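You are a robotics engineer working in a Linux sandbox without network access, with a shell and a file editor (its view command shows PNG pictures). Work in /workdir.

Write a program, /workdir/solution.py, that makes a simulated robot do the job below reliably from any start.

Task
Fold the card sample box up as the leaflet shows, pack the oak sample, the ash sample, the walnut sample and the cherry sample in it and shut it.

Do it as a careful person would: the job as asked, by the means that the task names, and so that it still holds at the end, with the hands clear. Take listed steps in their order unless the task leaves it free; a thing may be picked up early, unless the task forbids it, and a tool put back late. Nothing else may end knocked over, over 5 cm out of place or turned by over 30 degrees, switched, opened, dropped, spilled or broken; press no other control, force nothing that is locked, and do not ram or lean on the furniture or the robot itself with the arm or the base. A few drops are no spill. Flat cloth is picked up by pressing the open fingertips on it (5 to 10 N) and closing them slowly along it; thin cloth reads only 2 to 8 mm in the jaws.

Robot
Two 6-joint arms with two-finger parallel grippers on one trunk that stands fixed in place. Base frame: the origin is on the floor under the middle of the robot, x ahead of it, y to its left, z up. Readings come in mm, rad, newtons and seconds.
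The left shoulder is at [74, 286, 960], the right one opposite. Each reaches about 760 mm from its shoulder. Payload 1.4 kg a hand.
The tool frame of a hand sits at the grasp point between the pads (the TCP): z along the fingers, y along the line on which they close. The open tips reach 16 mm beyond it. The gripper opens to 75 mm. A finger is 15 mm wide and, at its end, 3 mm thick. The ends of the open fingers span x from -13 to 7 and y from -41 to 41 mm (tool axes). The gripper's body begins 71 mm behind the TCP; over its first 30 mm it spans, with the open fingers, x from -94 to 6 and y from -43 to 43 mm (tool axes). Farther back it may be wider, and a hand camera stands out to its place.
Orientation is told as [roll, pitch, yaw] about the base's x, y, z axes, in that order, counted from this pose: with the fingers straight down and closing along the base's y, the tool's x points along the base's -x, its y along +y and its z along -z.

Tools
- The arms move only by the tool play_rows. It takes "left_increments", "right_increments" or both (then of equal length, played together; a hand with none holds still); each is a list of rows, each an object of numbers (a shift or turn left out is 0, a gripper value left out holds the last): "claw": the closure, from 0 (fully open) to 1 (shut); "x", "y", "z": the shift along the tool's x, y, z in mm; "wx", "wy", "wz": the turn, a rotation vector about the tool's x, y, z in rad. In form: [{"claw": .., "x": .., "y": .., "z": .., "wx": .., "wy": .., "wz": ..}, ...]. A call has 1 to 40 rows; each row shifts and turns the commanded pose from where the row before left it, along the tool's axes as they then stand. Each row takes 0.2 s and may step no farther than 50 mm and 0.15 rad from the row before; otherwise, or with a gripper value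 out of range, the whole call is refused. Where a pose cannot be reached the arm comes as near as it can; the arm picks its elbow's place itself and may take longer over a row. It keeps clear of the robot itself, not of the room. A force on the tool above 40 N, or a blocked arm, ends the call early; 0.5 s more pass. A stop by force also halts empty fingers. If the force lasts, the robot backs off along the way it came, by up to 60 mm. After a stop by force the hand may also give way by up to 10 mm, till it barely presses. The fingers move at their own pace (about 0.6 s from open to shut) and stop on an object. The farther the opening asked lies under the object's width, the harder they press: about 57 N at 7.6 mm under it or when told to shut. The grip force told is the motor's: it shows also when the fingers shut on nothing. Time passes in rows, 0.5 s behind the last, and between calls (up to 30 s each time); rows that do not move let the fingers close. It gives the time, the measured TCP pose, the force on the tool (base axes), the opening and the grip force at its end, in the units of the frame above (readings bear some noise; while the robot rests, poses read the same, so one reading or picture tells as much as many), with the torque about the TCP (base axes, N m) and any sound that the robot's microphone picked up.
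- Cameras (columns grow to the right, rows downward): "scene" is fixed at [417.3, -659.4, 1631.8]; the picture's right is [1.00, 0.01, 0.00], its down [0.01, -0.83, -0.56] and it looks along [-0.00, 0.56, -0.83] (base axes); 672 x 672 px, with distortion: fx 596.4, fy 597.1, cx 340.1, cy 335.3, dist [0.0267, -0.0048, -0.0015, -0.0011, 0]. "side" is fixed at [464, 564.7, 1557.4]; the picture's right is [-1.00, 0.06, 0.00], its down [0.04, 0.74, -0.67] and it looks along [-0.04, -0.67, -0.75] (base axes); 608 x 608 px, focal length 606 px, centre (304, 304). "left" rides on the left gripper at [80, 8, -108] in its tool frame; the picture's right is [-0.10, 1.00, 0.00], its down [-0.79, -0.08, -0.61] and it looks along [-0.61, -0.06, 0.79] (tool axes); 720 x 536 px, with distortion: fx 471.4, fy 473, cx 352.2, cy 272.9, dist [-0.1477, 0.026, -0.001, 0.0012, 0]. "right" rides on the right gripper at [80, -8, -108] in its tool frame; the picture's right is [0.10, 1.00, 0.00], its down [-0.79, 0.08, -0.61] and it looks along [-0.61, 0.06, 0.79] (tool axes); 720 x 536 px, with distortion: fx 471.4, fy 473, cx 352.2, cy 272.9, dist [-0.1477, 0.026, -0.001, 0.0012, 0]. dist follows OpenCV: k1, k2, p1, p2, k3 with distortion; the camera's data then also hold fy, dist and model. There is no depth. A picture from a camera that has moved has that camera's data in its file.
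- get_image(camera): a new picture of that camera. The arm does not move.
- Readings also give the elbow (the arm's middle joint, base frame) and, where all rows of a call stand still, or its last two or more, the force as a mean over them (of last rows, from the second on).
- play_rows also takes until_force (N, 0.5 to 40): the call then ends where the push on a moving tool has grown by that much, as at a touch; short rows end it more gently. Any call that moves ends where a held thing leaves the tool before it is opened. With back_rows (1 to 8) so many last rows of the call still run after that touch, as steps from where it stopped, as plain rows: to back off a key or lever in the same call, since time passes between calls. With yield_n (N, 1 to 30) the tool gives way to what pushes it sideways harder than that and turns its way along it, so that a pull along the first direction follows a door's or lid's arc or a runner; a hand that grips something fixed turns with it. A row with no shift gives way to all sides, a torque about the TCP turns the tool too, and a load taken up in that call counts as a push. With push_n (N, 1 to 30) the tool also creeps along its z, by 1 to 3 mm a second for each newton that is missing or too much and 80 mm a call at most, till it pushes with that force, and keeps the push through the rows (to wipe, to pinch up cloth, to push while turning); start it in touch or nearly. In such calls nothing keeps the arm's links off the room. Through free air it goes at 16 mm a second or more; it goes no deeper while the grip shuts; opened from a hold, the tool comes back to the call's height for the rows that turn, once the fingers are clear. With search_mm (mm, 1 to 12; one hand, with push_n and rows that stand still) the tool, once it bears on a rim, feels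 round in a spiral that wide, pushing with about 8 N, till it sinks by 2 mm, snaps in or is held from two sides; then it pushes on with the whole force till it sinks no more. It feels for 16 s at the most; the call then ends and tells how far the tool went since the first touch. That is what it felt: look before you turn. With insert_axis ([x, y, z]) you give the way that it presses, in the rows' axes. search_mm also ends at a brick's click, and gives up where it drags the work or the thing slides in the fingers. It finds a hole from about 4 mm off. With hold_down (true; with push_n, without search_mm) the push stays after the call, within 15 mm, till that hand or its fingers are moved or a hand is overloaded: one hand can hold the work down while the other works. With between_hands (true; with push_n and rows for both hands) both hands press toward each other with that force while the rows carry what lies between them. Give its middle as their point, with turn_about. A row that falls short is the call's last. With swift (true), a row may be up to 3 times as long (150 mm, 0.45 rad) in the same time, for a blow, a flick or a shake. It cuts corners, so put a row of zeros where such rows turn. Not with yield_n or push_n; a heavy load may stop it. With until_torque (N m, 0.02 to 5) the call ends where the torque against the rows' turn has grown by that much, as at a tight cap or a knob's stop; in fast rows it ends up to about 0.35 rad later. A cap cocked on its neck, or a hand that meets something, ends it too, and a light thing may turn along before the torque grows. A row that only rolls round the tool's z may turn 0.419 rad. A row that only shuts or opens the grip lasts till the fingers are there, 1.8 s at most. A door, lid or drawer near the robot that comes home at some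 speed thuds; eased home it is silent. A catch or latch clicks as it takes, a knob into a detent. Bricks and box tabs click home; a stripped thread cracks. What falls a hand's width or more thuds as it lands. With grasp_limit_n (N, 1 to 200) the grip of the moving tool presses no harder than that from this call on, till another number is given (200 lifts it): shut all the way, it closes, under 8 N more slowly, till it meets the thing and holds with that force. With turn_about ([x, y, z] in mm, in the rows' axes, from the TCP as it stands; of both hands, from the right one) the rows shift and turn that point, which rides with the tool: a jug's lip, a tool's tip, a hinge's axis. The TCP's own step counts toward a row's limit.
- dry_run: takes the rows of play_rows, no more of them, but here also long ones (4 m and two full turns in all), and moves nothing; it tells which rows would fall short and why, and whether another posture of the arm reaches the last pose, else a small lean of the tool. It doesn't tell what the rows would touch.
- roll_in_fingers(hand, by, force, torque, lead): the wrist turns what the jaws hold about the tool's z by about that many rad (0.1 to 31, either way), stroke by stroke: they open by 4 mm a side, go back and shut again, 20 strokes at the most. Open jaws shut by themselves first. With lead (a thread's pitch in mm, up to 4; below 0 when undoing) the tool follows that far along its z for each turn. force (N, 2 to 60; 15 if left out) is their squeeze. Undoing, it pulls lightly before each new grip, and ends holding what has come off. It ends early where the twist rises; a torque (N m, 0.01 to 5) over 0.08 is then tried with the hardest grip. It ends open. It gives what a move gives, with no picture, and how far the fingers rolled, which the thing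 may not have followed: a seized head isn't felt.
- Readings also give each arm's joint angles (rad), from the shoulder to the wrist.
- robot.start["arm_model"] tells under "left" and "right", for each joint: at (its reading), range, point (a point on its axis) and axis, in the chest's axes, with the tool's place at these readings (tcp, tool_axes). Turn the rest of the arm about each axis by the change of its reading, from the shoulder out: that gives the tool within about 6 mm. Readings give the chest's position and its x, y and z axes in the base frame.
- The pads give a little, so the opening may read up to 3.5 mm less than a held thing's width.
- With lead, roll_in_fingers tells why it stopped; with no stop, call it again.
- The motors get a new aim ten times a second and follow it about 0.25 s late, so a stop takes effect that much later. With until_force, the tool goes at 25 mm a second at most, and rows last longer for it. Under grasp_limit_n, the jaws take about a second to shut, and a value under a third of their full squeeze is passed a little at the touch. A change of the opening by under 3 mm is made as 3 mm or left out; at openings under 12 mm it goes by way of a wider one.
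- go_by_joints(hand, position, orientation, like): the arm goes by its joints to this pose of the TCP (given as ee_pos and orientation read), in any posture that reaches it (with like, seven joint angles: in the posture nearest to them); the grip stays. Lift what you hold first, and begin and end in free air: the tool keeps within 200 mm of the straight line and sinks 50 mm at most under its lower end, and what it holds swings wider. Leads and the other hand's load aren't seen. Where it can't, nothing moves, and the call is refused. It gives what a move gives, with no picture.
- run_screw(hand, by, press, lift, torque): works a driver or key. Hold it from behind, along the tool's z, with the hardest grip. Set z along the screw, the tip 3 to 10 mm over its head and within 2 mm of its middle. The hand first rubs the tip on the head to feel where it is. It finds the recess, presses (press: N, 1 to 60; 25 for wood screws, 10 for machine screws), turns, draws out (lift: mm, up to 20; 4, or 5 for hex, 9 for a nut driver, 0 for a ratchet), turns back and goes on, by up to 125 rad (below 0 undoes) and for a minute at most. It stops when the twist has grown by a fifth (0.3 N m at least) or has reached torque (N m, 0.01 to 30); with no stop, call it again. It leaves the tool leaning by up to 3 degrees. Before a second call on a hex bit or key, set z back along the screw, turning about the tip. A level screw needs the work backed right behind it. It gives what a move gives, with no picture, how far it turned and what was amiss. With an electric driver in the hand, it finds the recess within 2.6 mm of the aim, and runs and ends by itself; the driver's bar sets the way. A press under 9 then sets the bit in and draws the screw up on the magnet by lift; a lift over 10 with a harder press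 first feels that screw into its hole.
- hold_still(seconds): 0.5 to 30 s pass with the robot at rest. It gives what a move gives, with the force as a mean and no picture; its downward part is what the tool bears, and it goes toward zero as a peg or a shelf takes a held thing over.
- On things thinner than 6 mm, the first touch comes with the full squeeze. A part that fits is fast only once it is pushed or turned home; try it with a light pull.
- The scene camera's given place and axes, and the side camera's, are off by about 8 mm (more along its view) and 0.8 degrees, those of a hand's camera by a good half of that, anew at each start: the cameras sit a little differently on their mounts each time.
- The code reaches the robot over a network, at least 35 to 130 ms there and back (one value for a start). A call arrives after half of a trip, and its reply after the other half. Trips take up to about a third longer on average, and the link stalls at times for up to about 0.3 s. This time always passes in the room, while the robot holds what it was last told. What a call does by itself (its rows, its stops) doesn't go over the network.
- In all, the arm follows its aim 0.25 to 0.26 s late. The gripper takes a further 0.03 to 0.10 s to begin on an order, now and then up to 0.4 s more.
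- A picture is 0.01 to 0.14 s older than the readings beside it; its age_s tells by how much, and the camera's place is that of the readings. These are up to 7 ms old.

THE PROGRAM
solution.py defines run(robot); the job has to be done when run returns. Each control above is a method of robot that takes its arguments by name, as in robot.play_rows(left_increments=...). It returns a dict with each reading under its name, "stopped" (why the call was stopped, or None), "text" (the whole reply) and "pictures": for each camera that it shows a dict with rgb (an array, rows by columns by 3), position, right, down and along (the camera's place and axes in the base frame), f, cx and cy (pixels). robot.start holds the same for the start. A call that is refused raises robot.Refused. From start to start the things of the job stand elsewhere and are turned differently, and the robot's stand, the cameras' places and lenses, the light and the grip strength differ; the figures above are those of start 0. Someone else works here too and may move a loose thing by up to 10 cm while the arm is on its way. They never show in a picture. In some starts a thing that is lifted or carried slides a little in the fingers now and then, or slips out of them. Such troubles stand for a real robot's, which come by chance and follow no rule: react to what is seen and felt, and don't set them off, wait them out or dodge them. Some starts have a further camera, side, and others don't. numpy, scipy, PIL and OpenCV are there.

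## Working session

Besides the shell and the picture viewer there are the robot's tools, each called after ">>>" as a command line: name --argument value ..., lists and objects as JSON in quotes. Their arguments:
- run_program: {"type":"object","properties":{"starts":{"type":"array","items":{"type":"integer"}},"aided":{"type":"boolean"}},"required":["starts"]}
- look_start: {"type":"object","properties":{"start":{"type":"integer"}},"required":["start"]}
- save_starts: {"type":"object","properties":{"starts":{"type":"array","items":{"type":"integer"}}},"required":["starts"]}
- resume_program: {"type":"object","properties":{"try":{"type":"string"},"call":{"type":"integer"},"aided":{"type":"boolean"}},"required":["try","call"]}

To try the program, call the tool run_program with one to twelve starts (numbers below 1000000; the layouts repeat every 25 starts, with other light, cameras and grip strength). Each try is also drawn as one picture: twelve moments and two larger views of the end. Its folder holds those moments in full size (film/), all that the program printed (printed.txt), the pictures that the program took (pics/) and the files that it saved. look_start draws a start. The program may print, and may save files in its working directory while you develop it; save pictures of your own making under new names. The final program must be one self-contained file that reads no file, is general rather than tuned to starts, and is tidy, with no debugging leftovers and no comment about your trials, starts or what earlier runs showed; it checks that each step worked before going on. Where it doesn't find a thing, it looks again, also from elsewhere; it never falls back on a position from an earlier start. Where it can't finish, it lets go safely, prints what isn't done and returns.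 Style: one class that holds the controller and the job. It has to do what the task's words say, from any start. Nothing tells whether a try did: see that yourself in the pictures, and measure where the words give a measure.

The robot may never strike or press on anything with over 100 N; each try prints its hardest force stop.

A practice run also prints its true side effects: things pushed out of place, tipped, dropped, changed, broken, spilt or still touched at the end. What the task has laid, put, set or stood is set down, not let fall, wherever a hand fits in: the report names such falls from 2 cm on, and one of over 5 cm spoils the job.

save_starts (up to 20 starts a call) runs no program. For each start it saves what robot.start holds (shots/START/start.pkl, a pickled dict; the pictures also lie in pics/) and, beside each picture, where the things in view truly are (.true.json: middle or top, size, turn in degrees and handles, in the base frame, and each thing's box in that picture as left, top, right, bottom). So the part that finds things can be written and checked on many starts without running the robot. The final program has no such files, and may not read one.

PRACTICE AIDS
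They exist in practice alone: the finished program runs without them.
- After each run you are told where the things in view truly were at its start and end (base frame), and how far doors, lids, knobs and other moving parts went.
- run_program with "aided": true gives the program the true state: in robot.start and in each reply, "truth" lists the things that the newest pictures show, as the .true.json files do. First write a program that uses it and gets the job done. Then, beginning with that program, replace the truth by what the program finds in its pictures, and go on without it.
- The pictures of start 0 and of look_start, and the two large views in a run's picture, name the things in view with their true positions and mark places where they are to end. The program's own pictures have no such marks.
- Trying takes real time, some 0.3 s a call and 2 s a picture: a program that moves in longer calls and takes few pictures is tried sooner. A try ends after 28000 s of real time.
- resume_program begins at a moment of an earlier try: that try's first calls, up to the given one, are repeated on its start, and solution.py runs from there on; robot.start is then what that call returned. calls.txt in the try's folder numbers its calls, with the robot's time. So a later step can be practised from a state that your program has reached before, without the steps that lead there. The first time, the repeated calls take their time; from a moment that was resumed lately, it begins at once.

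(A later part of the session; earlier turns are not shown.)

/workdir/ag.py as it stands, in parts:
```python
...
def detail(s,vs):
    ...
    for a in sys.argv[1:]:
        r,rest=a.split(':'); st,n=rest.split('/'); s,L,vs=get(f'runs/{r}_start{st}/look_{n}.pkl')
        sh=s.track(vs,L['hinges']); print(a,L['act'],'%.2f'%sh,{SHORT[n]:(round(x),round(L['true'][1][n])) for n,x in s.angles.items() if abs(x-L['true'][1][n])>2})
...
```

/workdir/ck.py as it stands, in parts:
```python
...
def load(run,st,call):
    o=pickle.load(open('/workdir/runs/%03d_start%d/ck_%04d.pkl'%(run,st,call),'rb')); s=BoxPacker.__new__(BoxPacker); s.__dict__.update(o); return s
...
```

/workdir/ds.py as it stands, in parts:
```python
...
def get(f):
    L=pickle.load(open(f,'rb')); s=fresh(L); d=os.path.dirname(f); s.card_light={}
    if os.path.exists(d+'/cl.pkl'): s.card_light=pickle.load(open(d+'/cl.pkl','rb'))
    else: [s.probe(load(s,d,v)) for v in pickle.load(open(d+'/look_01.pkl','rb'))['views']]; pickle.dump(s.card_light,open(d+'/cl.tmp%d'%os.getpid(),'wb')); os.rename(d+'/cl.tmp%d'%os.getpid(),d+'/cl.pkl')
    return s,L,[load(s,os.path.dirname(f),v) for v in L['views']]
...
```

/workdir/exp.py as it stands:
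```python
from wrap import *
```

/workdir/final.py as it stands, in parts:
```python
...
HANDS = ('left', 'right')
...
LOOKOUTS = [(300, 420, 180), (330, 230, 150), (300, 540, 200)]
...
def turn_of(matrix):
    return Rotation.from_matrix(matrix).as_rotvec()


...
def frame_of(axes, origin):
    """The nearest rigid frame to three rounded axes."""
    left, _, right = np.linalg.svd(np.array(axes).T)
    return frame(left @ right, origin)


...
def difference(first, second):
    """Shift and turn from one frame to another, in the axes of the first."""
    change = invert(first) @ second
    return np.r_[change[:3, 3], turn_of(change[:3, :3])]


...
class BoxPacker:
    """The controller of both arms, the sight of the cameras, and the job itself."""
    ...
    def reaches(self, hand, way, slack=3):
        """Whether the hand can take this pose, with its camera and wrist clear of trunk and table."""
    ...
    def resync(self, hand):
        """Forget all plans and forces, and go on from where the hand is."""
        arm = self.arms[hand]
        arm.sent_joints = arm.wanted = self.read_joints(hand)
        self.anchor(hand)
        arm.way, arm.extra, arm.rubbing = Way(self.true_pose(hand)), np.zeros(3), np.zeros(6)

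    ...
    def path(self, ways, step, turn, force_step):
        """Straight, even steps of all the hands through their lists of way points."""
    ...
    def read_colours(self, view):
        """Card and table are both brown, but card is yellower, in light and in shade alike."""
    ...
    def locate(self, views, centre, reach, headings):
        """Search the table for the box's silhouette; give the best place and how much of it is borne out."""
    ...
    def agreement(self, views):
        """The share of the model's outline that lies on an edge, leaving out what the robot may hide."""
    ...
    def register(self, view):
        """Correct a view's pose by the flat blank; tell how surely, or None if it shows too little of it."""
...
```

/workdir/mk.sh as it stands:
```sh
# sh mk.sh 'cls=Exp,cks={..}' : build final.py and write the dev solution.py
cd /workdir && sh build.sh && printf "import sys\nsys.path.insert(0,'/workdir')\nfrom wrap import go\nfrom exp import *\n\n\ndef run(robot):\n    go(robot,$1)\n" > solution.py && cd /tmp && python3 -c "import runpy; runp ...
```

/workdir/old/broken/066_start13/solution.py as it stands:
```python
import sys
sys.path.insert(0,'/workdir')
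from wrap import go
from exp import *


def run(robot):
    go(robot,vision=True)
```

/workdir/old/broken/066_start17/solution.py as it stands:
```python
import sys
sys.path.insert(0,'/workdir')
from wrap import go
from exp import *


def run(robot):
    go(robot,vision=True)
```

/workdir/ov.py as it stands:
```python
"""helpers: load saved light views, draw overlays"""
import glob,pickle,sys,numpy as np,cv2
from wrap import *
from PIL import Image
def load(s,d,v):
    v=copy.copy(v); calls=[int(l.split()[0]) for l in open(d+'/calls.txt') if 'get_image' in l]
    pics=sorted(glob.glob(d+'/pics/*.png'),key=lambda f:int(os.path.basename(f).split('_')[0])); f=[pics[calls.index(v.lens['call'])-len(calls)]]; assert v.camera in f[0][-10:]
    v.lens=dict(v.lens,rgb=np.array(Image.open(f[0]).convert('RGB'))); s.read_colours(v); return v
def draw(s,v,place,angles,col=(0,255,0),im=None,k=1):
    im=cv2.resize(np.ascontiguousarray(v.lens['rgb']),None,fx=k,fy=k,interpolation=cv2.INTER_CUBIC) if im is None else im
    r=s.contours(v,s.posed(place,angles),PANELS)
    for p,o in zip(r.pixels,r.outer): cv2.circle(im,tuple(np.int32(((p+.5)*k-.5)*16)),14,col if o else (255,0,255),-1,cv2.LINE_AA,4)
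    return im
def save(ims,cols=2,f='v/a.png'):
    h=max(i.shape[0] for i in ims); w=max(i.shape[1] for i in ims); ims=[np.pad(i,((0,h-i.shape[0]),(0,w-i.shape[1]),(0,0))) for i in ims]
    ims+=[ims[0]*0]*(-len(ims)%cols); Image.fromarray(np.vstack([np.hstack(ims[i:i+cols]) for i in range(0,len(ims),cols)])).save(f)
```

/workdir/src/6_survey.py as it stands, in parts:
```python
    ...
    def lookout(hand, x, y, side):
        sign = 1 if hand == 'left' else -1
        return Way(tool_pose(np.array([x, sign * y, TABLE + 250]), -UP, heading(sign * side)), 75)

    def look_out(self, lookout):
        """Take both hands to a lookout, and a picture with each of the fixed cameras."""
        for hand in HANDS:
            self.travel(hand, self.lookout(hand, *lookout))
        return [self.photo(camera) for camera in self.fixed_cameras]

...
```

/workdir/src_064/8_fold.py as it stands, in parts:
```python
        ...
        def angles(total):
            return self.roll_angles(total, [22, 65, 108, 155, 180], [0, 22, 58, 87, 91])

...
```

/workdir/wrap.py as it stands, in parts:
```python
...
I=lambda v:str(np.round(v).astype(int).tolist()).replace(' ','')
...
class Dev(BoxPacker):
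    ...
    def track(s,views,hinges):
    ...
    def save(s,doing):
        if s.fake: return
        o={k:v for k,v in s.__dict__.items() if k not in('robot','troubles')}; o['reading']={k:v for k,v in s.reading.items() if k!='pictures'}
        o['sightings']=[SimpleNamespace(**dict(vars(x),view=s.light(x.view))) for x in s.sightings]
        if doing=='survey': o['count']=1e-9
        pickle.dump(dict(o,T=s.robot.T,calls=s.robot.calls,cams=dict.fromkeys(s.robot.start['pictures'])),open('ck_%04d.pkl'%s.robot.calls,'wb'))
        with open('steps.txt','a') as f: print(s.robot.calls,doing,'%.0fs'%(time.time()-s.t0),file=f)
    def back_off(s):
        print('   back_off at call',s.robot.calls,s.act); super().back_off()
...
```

```bash
cd /workdir && cat > cm.py <<'E'
from ag import *
ims=[];ims2=[]
a=sys.argv[1]
r,rest=a.split(':'); st,n=rest.split('/'); s,L,vs=get(f'runs/{r}_start{st}/look_{n}.pkl')
sh=s.track(vs,L['hinges']); print(a,L['act'],'%.2f'%sh,{SHORT[n]:(round(x),round(L['true'][1][n])) for n,x in s.angles.items() if abs(x-L['true'][1][n])>2}, {k:np.round(v,3).tolist() for k,v in s.table_colour.items()})
for v,(rim,outer,ok,c) in zip(vs,detail(s,vs)):
    im=v.lens['rgb'].copy()
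    for p,o,g in zip(rim.pixels,outer,ok): cv2.circle(im,tuple(np.int32(p+.5)),1,(0,255,0) if g else (255,0,0) if o else (0,0,255),-1)
    m=np.uint8(np.dstack([127+127*v.card]*3))
    c=rim.pixels.mean(0).astype(int); cut=lambda i:i[max(0,c[1]-220):,max(0,c[0]-240):][:440,:480]
    ims.append(cut(im)); ims2.append(cut(m))
save(ims+ims2,3)
E
python3 cm.py 074:216/24
```

```text
074:216/24 break_back 0.76 {'bw': (5, 18), 'lid': (19, 0), 'fbe': (79, 82), 'nbe': (80, 83)} {'scene': [-0.03799999877810478, 0.44999998807907104, 4.494999885559082], 'side': [-0.05400000140070915, 0.4569999873638153, 4.425000190734863], 'left': [-0.029999999329447746, 0.4580000042915344, 4.572999954223633], 'right': [-0.028999999165534973, 0.4410000145435333, 4.400000095367432]}
```

View /workdir/v/a.png

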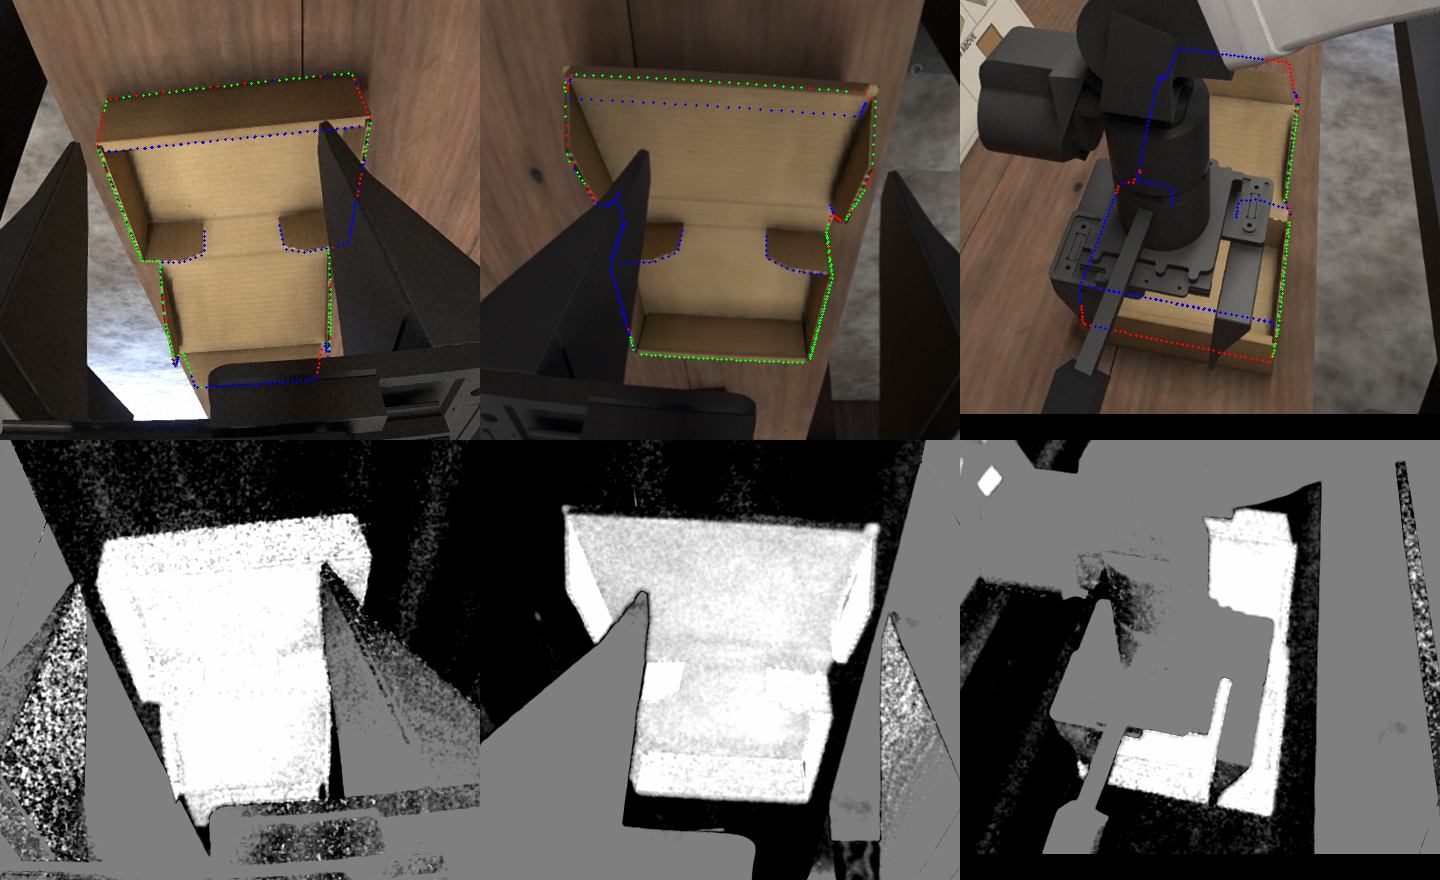

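```bash
cd /workdir && python3 - <<'E'
from ds import *
np.set_printoptions(precision=1,suppress=True)
for d in sorted(glob.glob('runs/06[678]_start*')+glob.glob('runs/074_start*')):
    if not os.path.exists(d+'/steps.txt'): continue
    st={' '.join(l.split()[1:-1]):int(l.split()[0]) for l in open(d+'/steps.txt')}
    o=d[5:]
    for k in('survey','sighted'):
        if k in st:
            c=pickle.load(open(d+'/ck_%04d.pkl'%st[k],'rb'))
            o+=' | %d'%st[k]+''.join(' %s%s%s'%(n[:2],I(T[:3,3]),I(1000*turn_of(T[:3,:3]))) for n,T in c['fixed_cameras'].items())
    print(o)
E
grep -n "" runs/074_start216/calls.txt | sed -n 225,240p | cut -d: -f2 | tr '\n' ';'; ls runs/074_start216/pics/*s[ci]*.png | xargs -n1 basename | sort -n | head -32 | tr '\n' ' '
```

```text
066_start0 | 50 sc[3,2,-4][1,9,-1] si[2,-3,5][-2,5,-6] | 236 sc[2,3,-5][1,10,1] si[4,-3,7][-1,3,-4]
066_start10 | 50 sc[-12,5,-13][-8,5,-3] si[-3,-3,-2][-2,0,2] | 156 sc[-11,2,-14][-11,4,-2] si[-1,-3,-4][-2,-2,3]
066_start11 | 50 sc[2,-3,-10][-14,-9,-3] si[14,-1,2][-5,1,1] | 312 sc[-1,-8,-10][-18,-7,-3] si[6,-2,5][-5,6,0]
066_start14 | 96 sc[8,3,-16][-4,0,-6] si[5,5,2][9,-5,9] | 234 sc[5,6,-16][-1,3,-8] si[2,3,4][8,-3,7]
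066_start15 | 68 sc[-7,-8,-3][14,14,-6] si[5,-3,-8][0,7,-6] | 242 sc[-4,-7,-4][14,12,-7] si[7,1,-8][4,5,-7]
066_start16 | 96 sc[5,-7,-2][3,-8,-15] si[-1,-2,1][-7,-4,-6] | 268 sc[7,-8,-2][2,-9,-12] si[2,0,2][-5,-5,-5]
066_start27 | 50 sc[0,-7,-8][-10,11,-12] si[-4,-2,2][-1,0,3] | 154 sc[-6,-8,-3][-11,14,-12] si[-6,0,1][0,2,5]
066_start30 | 50 sc[0,-13,-3][-2,9,-10] si[-8,5,5][0,5,2] | 183 sc[3,-10,-3][3,7,-6] si[-3,5,5][-1,0,4]
066_start31 | 62 sc[-6,-2,9][3,-4,4] si[-3,-5,3][5,-4,-8] | 190 sc[-5,-1,12][4,-5,5] si[-2,-5,2][5,-6,-6]
066_start9 | 50 sc[0,2,2][-11,3,8] si[3,-8,5][-9,6,1] | 182 sc[-1,2,3][-11,4,8] si[4,-5,6][-6,5,2]
067_start0 | 50 sc[3,3,-4][2,9,0] si[3,-3,6][-1,4,-5] | 231 sc[3,3,-5][1,9,0] si[7,-2,8][0,1,-1]
067_start10 | 50 sc[-13,4,-13][-9,6,-3] si[-4,-3,-2][-2,0,2] | 156 sc[-9,1,-14][-12,2,-1] si[-2,-3,-5][-2,-2,2]
067_start13 | 96 sc[4,0,10][-2,-6,1] si[2,1,-2][-2,-1,-2] | 224 sc[1,3,9][0,-4,0] si[-1,0,-2][-2,2,-2]
067_start15 | 68 sc[-6,-8,-3][14,14,-6] si[5,-2,-8][0,8,-7] | 242 sc[-4,-6,-3][15,12,-7] si[6,-1,-8][2,6,-6]
067_start17 | 50 sc[5,-3,3][-14,9,12] si[0,-5,-2][-6,0,-1] | 146 sc[5,-2,4][-13,9,12] si[1,-10,-1][-9,-1,-2]
067_start27 | 96 sc[2,-8,-7][-11,10,-10] si[-4,-2,2][-1,0,5] | 226 sc[-6,-12,-6][-13,14,-13] si[-7,-1,1][-1,2,5]
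067_start30 | 50 sc[0,-14,-3][-2,9,-10] si[-8,5,5][0,5,3] | 184 sc[3,-10,-3][2,8,-7] si[-3,5,4][-1,0,3]
067_start31 | 62 sc[-4,-2,10][3,-5,5] si[-3,-5,3][6,-4,-7] | 183 sc[-4,-2,10][3,-5,6] si[-2,-5,2][5,-6,-5]
068_start18 | 50 sc[8,-7,-1][-10,3,7] si[-13,-4,3][-5,4,-4] | 179 sc[6,-9,-1][-12,5,6] si[1,-2,11][-3,-5,2]
068_start20 | 50 sc[-3,0,8][7,-10,-11] si[-8,-7,14][1,-2,5] | 139 sc[-4,-1,7][6,-9,-11] si[-6,-5,18][2,-2,8]
068_start21 | 50 sc[11,-3,3][5,2,-6] si[-7,-3,-5][2,6,0] | 161 sc[7,-1,6][8,5,-5] si[-6,0,-4][4,5,-1]
068_start22 | 50 sc[9,-1,10][-12,7,3] si[-11,-3,8][-1,5,3] | 188 sc[7,0,10][-11,8,5] si[-13,-4,9][-2,6,6]
068_start24 | 50 sc[0,0,-4][-1,-1,-27] si[-5,-3,-5][3,0,-6] | 144 sc[1,-2,-4][-2,-1,-27] si[-3,-3,-7][2,-1,-6]
068_start28 | 50 sc[-1,-5,8][-11,5,5] si[0,-4,-5][0,-2,3] | 146 sc[-3,-5,10][-11,8,4] si[0,-5,-6][-2,-2,3]
068_start33 | 96 sc[5,12,7][-5,0,7] si[1,-2,-3][4,6,-2] | 233 sc[5,12,7][-5,0,7] si[1,-2,-5][3,6,-1]
068_start41 | 50 sc[-1,-9,-14][-11,7,6] si[-7,1,6][0,10,-2] | 234 sc[5,-8,-12][-9,2,8] si[-3,2,10][1,9,-2]
074_start216 | 44 sc[0,0,0][0,0,0] si[-1,-5,5][-3,-2,-5] | 227 sc[0,0,0][0,0,0] si[4,-4,7][-2,-6,-6]
074_start229 | 56 sc[2,-10,-7][-1,5,-8] si[-2,2,4][0,3,-1] | 216 sc[3,-10,-7][-1,5,-7] si[-1,-1,4][-3,3,1]
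074_start233 | 44 sc[-12,2,-22][-2,-2,-3] si[-1,4,0][2,-1,8] | 185 sc[-8,-2,-22][-4,-5,-5] si[4,-3,-2][0,-3,3]
074_start243 | 44 sc[13,-10,5][-8,3,-10] si[-6,-2,-3][-5,2,-7] | 180 sc[12,-11,6][-9,3,-13] si[-2,0,0][-4,0,-7]
225 387.9 s play_rows;226 388.0 s get_image;227 388.1 s get_image;228 389.5 s play_rows;229 390.7 s play_rows;230 390.8 s get_image;231 390.9 s get_image;232 391.0 s get_image;233 391.1 s get_image;234 407.6 s play_rows;235 408.6 s play_rows;236 409.4 s play_rows;237 410.1 s play_rows;238 410.9 s play_rows;239 413.5 s play_rows;240 416.1 s play_rows;000_scene.png 000_side.png 006_scene.png 007_side.png 010_scene.png 011_side.png 049_scene.png 050_side.png 053_scene.png 054_side.png 057_scene.png 058_side.png 084_scene.png 085_side.png 112_scene.png 113_side.png 170_scene.png 194_scene.png 197_scene.png 198_side.png 201_scene.png 202_side.png 248_scene.png 249_side.png 252_scene.png 253_side.png 256_scene.png 257_side.png 260_scene.png 261_side.png 288_scene.png 310_scene.png 
```

```bash
cd /workdir && cat > rg.py <<'E'
from ag import *
import json
d='runs/074_start216'; o=pickle.load(open(d+'/ck_0227.pkl','rb')); s=final.BoxPacker.__new__(final.BoxPacker); s.__dict__.update(o)
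ims=[]
for k in sys.argv[1:]:
    lens=json.load(open(f'{d}/pics/{k}.json')); lens['rgb']=np.array(Image.open(f'{d}/pics/{k}.png').convert('RGB')); cam=k.split('_')[1]
    v=SimpleNamespace(camera=cam,lens=lens); v.told=frame_of([lens['right'],lens['down'],lens['along']],lens['position']); v.pose=v.told.copy(); s.read_colours(v)
    fit=s.fit; got=[]; s.fit=lambda *a:(got.append(fit(*a)),got[-1])[1]
    r=s.register(v); del s.fit; print(k,r is not None,'share %.2f'%got[0][0],'agreement %.2f'%s.agreement([v]),difference(v.told,v.pose)*[1,1,1,1e3,1e3,1e3])
    (rim,outer,ok,c),=detail(s,[v]); im=lens['rgb'].copy(); print('   card',(rim.outer&(c>.4)).sum(),'not',(rim.outer&(c<-.4)).sum(),'ok',ok.sum(),'all',rim.outer.sum())
    for p,o,g in zip(rim.pixels,outer,ok): cv2.circle(im,tuple(np.int32(p+.5)),1,(0,255,0) if g else (255,0,0) if o else (0,0,255),-1)
    ims.append(im)
save(ims,2)
E
python3 rg.py 256_scene 257_side
```

```text
256_scene False share 0.10 agreement 0.05 [-20.9  -5.   13.   -2.6  27.9   7.8]
   card 7 not 4 ok 7 all 237
257_side True share 0.99 agreement 0.99 [ 3.5 -3.8  7.4 -1.6 -5.6 -6.6]
   card 205 not 1 ok 203 all 286
```

View /workdir/v/a.png

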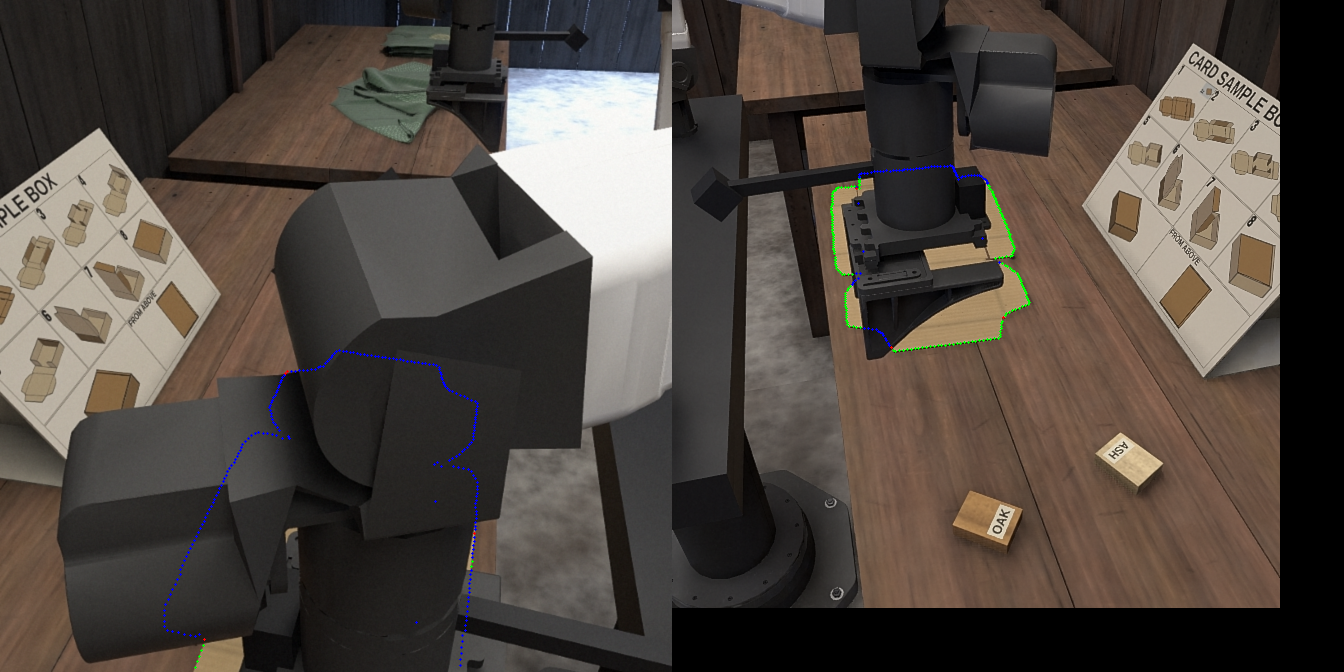

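```bash
cd /workdir && python3 - <<'E'
import glob,json,os,re,numpy as np
S={}
for d in glob.glob('runs/*_start*')+glob.glob('shots/*'):
    st=int(re.search(r'(\d+)$',d).group(1)); f=d+'/pics/000_scene.json'
    if os.path.exists(f): S[st]=(json.load(open(f))['position'],json.load(open(d+'/pics/000_side.json'))['position'] if os.path.exists(d+'/pics/000_side.json') else None)
for st in sorted(S): print(st,np.int32(S[st][0]).tolist(),S[st][1] and np.int32(S[st][1]).tolist(),end='; ')
E
python3 - <<'E'
import cv2,numpy as np
d='/workdir/runs/073_start216/pics/'
cv2.imwrite('/workdir/v/a.png',np.hstack([cv2.resize(cv2.imread(d+k+'.png'),(400,400)) for k in ('000_scene','1031_scene','1035_scene','1039_scene')]))
E
echo; cat src/2_arm.py | sed -n 95,235p
```

```text
0 [417, -659, 1631] [464, 564, 1557]; 1 [132, -839, 1800] [639, 646, 1556]; 2 [837, -894, 1875] [63, 876, 1874]; 3 [156, -688, 1448] [825, 447, 1630]; 4 [349, -596, 1517] [676, 805, 1537]; 5 [157, 902, 1638] [-69, 1606, 2151]; 6 [103, -982, 1615] [777, -299, 1647]; 7 [63, -715, 1517] [857, -656, 1518]; 8 [775, -688, 1497] [-296, -863, 2163]; 9 [-509, 982, 1932] [809, 730, 1408]; 10 [297, 781, 1479] [675, -993, 1687]; 11 [35, 350, 1683] [-242, 714, 2277]; 12 [890, -320, 1591] [-101, -859, 1687]; 13 [101, -450, 1662] [914, 705, 1475]; 14 [374, 468, 1698] [773, -710, 1553]; 15 [190, 833, 1446] [131, -582, 1446]; 16 [-160, -966, 1531] [575, -992, 1742]; 17 [833, 512, 1558] [150, -105, 1879]; 18 [-81, 277, 1663] [245, -1023, 1897]; 19 [777, 404, 1555] [238, 182, 1759]; 20 [138, -877, 1437] [-293, -1845, 2100]; 21 [305, 677, 1573] [798, -700, 1573]; 22 [799, 623, 1563] [-238, 524, 1953]; 23 [428, 726, 1490] [825, -741, 1991]; 24 [145, 738, 1484] [799, -1040, 1686]; 27 [-63, 1438, 1777] [782, -897, 1836]; 28 [253, 795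, 1390] [558, -645, 1605]; 30 [321, 515, 1589] [609, -612, 1655]; 31 [66, -1399, 1704] [203, -755, 1344]; 33 [260, -685, 1438] [670, 723, 1437]; 41 [176, -811, 1353] [-20, -1306, 1900]; 101 [757, 516, 1616] [-271, 1070, 2011]; 102 [940, 571, 1549] [-433, -775, 2058]; 104 [-56, 841, 1407] [188, -653, 1406]; 106 [561, -771, 1403] [182, -1223, 1272]; 107 [670, 659, 1415] [-761, -1434, 2176]; 112 [757, 495, 1614] [-157, 958, 2183]; 119 [831, 311, 1577] [141, 810, 1776]; 123 [242, 1285, 1976] [347, 703, 1514]; 200 [679, 471, 1599] [71, 841, 2248]; 203 [144, -1071, 1515] [912, 673, 1350]; 205 [361, 697, 1383] [949, 548, 1382]; 208 [289, -487, 1639] [962, -423, 1522]; 210 [36, 723, 1415] [649, 819, 1414]; 215 [0, 1127, 1556] [172, -627, 1406]; 216 [324, 576, 1348] [280, -846, 1348]; 222 [700, 773, 1464] [375, -708, 1464]; 229 [116, 946, 1367] [312, -647, 1446]; 233 [260, -485, 1630] [-5, -1137, 1994]; 243 [-94, 275, 1656] [262, -1009, 1914]; 
        arm.way, arm.extra, arm.rubbing = Way(self.true_pose(hand)), np.zeros(3), np.zeros(6)

    def anchor(self, hand):
        """Command the hand to where it is, so that the relative rows start from a known pose; tell the old aim."""
        arm, pose, joints = self.arms[hand], self.read_pose(hand), self.read_joints(hand)
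        with suppress(self.robot.Refused):
            self.reading = self.robot.go_by_joints(
                hand=hand, position=list(pose[:3, 3]), orientation=list(self.reading[hand + '_orientation']),
                like=list(self.reading[hand + '_joint angles']))
        old_aim, arm.sent_pose, arm.sent_joints = arm.sent_joints, pose, joints
        return old_aim, None

    def aim(self, ways):
        """Joint commands that lead the soft joints by their friction and by the wanted force."""
        aims = {}
        for hand, way in ways.items():
            arm = self.arms[hand]
            joints, torque = self.solve(hand, way._replace(force=way.force + arm.extra), arm.wanted)
            arm.rubbing = np.clip(arm.rubbing + (joints - arm.wanted) / 0.003, -1, 1)
            arm.wanted, arm.way = joints, way
            lead = torque / STIFFNESS
            lead /= max(1, abs(lead).max() / 0.29)
            command = joints + lead + FRICTION * arm.rubbing
            aims[hand] = np.clip(command, arm.limits[0] + 0.01, arm.limits[1] - 0.01), way.gap
        return aims

    def rows_to(self, aims, pace):
        """The rows that take each hand's command to its aim, by no more than `pace` each."""
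        steps = [difference(self.arms[hand].sent_pose, self.chain(hand, joints)[0])
                 for hand, (joints, _) in aims.items()]
        count = max(int(max(size(step[:3]) / pace, size(step[3:]) / 0.135)) + 1 for step in steps)
        rows = {hand: [] for hand in aims}
        for hand, (goal, gap) in aims.items():
            arm = self.arms[hand]
            for joints in np.linspace(arm.sent_joints, goal, count + 1)[1:]:
                pose = self.chain(hand, joints)[0]
                row = dict(zip(('x', 'y', 'z', 'wx', 'wy', 'wz'), difference(arm.sent_pose, pose).round(6).tolist()))
                if gap is not None:
                    row['claw'] = float(np.clip(1 - gap / 75, 0, 1))
                rows[hand].append(row)
                arm.sent_pose, arm.sent_joints = pose, joints
        return rows

    def send(self, plan, pace=45, **options):
        """Play a list of aims.  Card that slides out of the jaws is no reason to stop; all else is."""
        parts = [self.rows_to(aims, pace) for aims in plan]
        origins = [index for index, part in enumerate(parts) for _ in next(iter(part.values()))]
        for first in range(0, len(origins), 40):
            rows = {hand + '_increments': [row for part in parts for row in part[hand]][first:first + 40]
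                    for hand in plan[0]}
            self.reading = self.robot.play_rows(**rows, **options)
            self.clicks += str(self.reading.get('heard')).count('click')
            stopped = self.reading['stopped'] or next((key for key in self.reading if 'out of reach' in key), '')
            if 'left the tool' in stopped:
                lost = {hand: self.anchor(hand) for hand in HANDS}
                for hand in HANDS:
                    if hand == self.holder or hand not in plan[0]:
                        self.send([{hand: lost[hand]}])
                row = int(re.search(r'row (\d+)', stopped).group(1))
                self.send(plan[origins[first + row - 1]:], pace, **options)
                return
            if stopped:
                raise RuntimeError(stopped)

    def path(self, ways, step, turn, force_step):
        """Straight, even steps of all the hands through their lists of way points."""
        ways = {hand: way if isinstance(way, list) else [way] for hand, way in ways.items()}
        starts = {hand: self.arms[hand].way for hand in ways}
        for index in range(max(map(len, ways.values()))):
            goals = {hand: way[min(index, len(way) - 1)] for hand, way in ways.items()}
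            count = 1
            for hand, goal in goals.items():
                change = difference(starts[hand].pose, goal.pose)
                count = max(count, size(change[:3]) / step, size(change[3:]) / turn,
                            size(goal.force - starts[hand].force) / force_step)
            for part in np.linspace(0, 1, int(np.ceil(count - 1e-6)) + 1)[1:]:
                yield {hand: blend(starts[hand], goal, part) for hand, goal in goals.items()}
            starts = goals

    def move(self, ways, step=25, turn=0.1, **options):
        """Go through the way points without looking at the readings on the way."""
        for hand in ways:
            arm = self.arms[hand]
            arm.way, arm.extra = arm.way._replace(force=arm.way.force + arm.extra), np.zeros(3)
        self.send([self.aim(ways) for ways in self.path(ways, step, turn, 4)], **options)

    def travel(self, hand, way):
        """Go to a hover pose by the joints, so that the wrist takes the short way, and over the box, not through it."""
        arm, corners = self.arms[hand], self.corners()

        def lifted(way, level=TABLE):
            below = corners[size(corners[:, :2] - tip_of(way)[:2]) < 120, 2].max(initial=TABLE + SAMPLE[2])
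            return at_least(way, max(level, below + 35))

        first, last = lifted(arm.way), lifted(way)
        start, goal = self.solve(hand, first, arm.wanted)[0], self.solve(hand, last)[0]
        count = int((abs(goal - start) / [1, 1, 1, 2, 2, 2]).max() / 0.06) + 2
        levels = np.linspace(tip_of(first)[2], tip_of(last)[2], count)
        route = [lifted(Way(self.corrected(hand, joints, self.gravity(hand, joints), arm.error), way.gap), level)
                 for joints, level in zip(np.linspace(start, goal, count), levels)]
        self.move({hand: [first] + route[1:-1] + [last, way]}, step=45, turn=0.2)

    def correct(self, hand, limit):
        """Add to the hand's force what it takes to bring its working point home; tell the miss."""
        arm = self.arms[hand]
        miss = carry(arm.way.pose, arm.way.at) - carry(self.true_pose(hand), arm.way.at)
        lever = self.jacobian(hand, self.read_joints(hand), arm.way.at)[1][:3] / 1000
        held = np.eye(3) - sum(np.outer(direction, direction) for direction in arm.way.free)
        lacking = np.linalg.solve(lever / STIFFNESS @ lever.T, held @ miss / 1000)
        arm.rubbing = np.clip(arm.rubbing + lever.T @ lacking / STIFFNESS / 0.007, -1, 1)
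        force = held @ (arm.extra + 0.6 * lacking)
        arm.extra = force / max(1, size(force) / limit)
        return size(held @ miss)

    def servo(self, ways, step=6, settle=3, limit=10, blind=None):
        """Go through the way points in short calls, correcting all hands but `blind` after each."""
        def advance(goals):
            self.send([self.aim(goals)], 10)
            return max(self.correct(hand, limit) for hand in goals if hand != blind)

        for goals in self.path(ways, step, 0.06, 6):
            miss = advance(goals)
        for _ in range(settle):
            if miss > 1.5:
                miss = advance(goals)

    def back_off(self):
        """After a stop: put a carried sample back, ease the jaws, draw the fingers out and lift both hands."""
        for hand in HANDS:
            self.resync(hand)
        for hand in sorted(HANDS, key=lambda hand: hand == self.holder):
            way_back = self.way_back.pop(hand, None)
            if way_back and self.read_gap(hand) > 30:
                self.travel(hand, raised(way_back, 30))
                self.servo({hand: way_back})
            way, gap = self.arms[hand].way, self.read_gap(hand)
            if tip_of(way)[2] < TABLE + 170:
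                eased = way._replace(gap=min(75, gap + 14) if gap > 2 else 0)
                drawn = eased._replace(pose=way.pose @ frame(origin=-50 * UP))
                self.move({hand: [eased] * 3 + [drawn, raised(drawn, 50)]}, grasp_limit_n=200)
        self.holder = None
```

View /workdir/v/a.png

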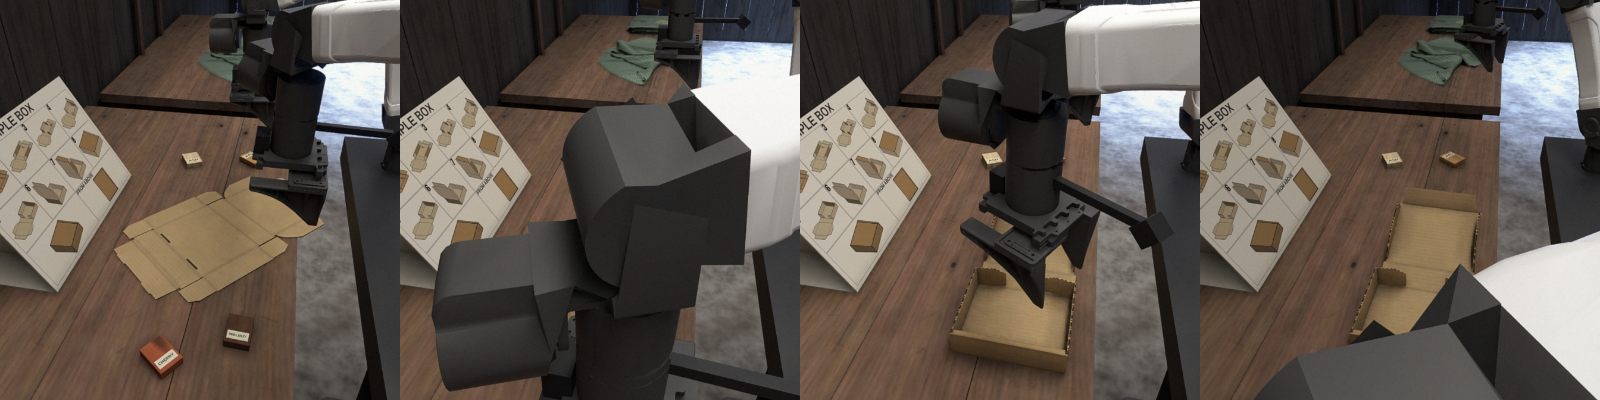

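```bash
cd /workdir && cat >> exp.py <<'E'


class Look(Dev):
    def finish(s):
        for hand in HANDS: s.resync(hand)
        s.place=np.array([0.,0,0]); 
        for lo in LOOKOUTS+[(170,500,200),(130,560,230)]:
            ok=[s.reaches(h,s.lookout(h,*lo)) for h in HANDS]
            try: vs=s.look_out(lo)
            except Exception as e: print(lo,ok,'EXC',str(e)[:100]); s.back_off(); continue
            r=[s.locate([v],np.array([450,0]),(200,360),range(0,360,6)) for v in vs]
            print(lo,ok,[(v.camera,I(p),round(float(sc),2)) for v,(p,sc) in zip(vs,r)],[I(s.reading[h+'_elbow']) for h in HANDS])
        s.look_out(LOOKOUTS[0])
E
sh mk.sh 'cls=Look'
```

```text
ok
```

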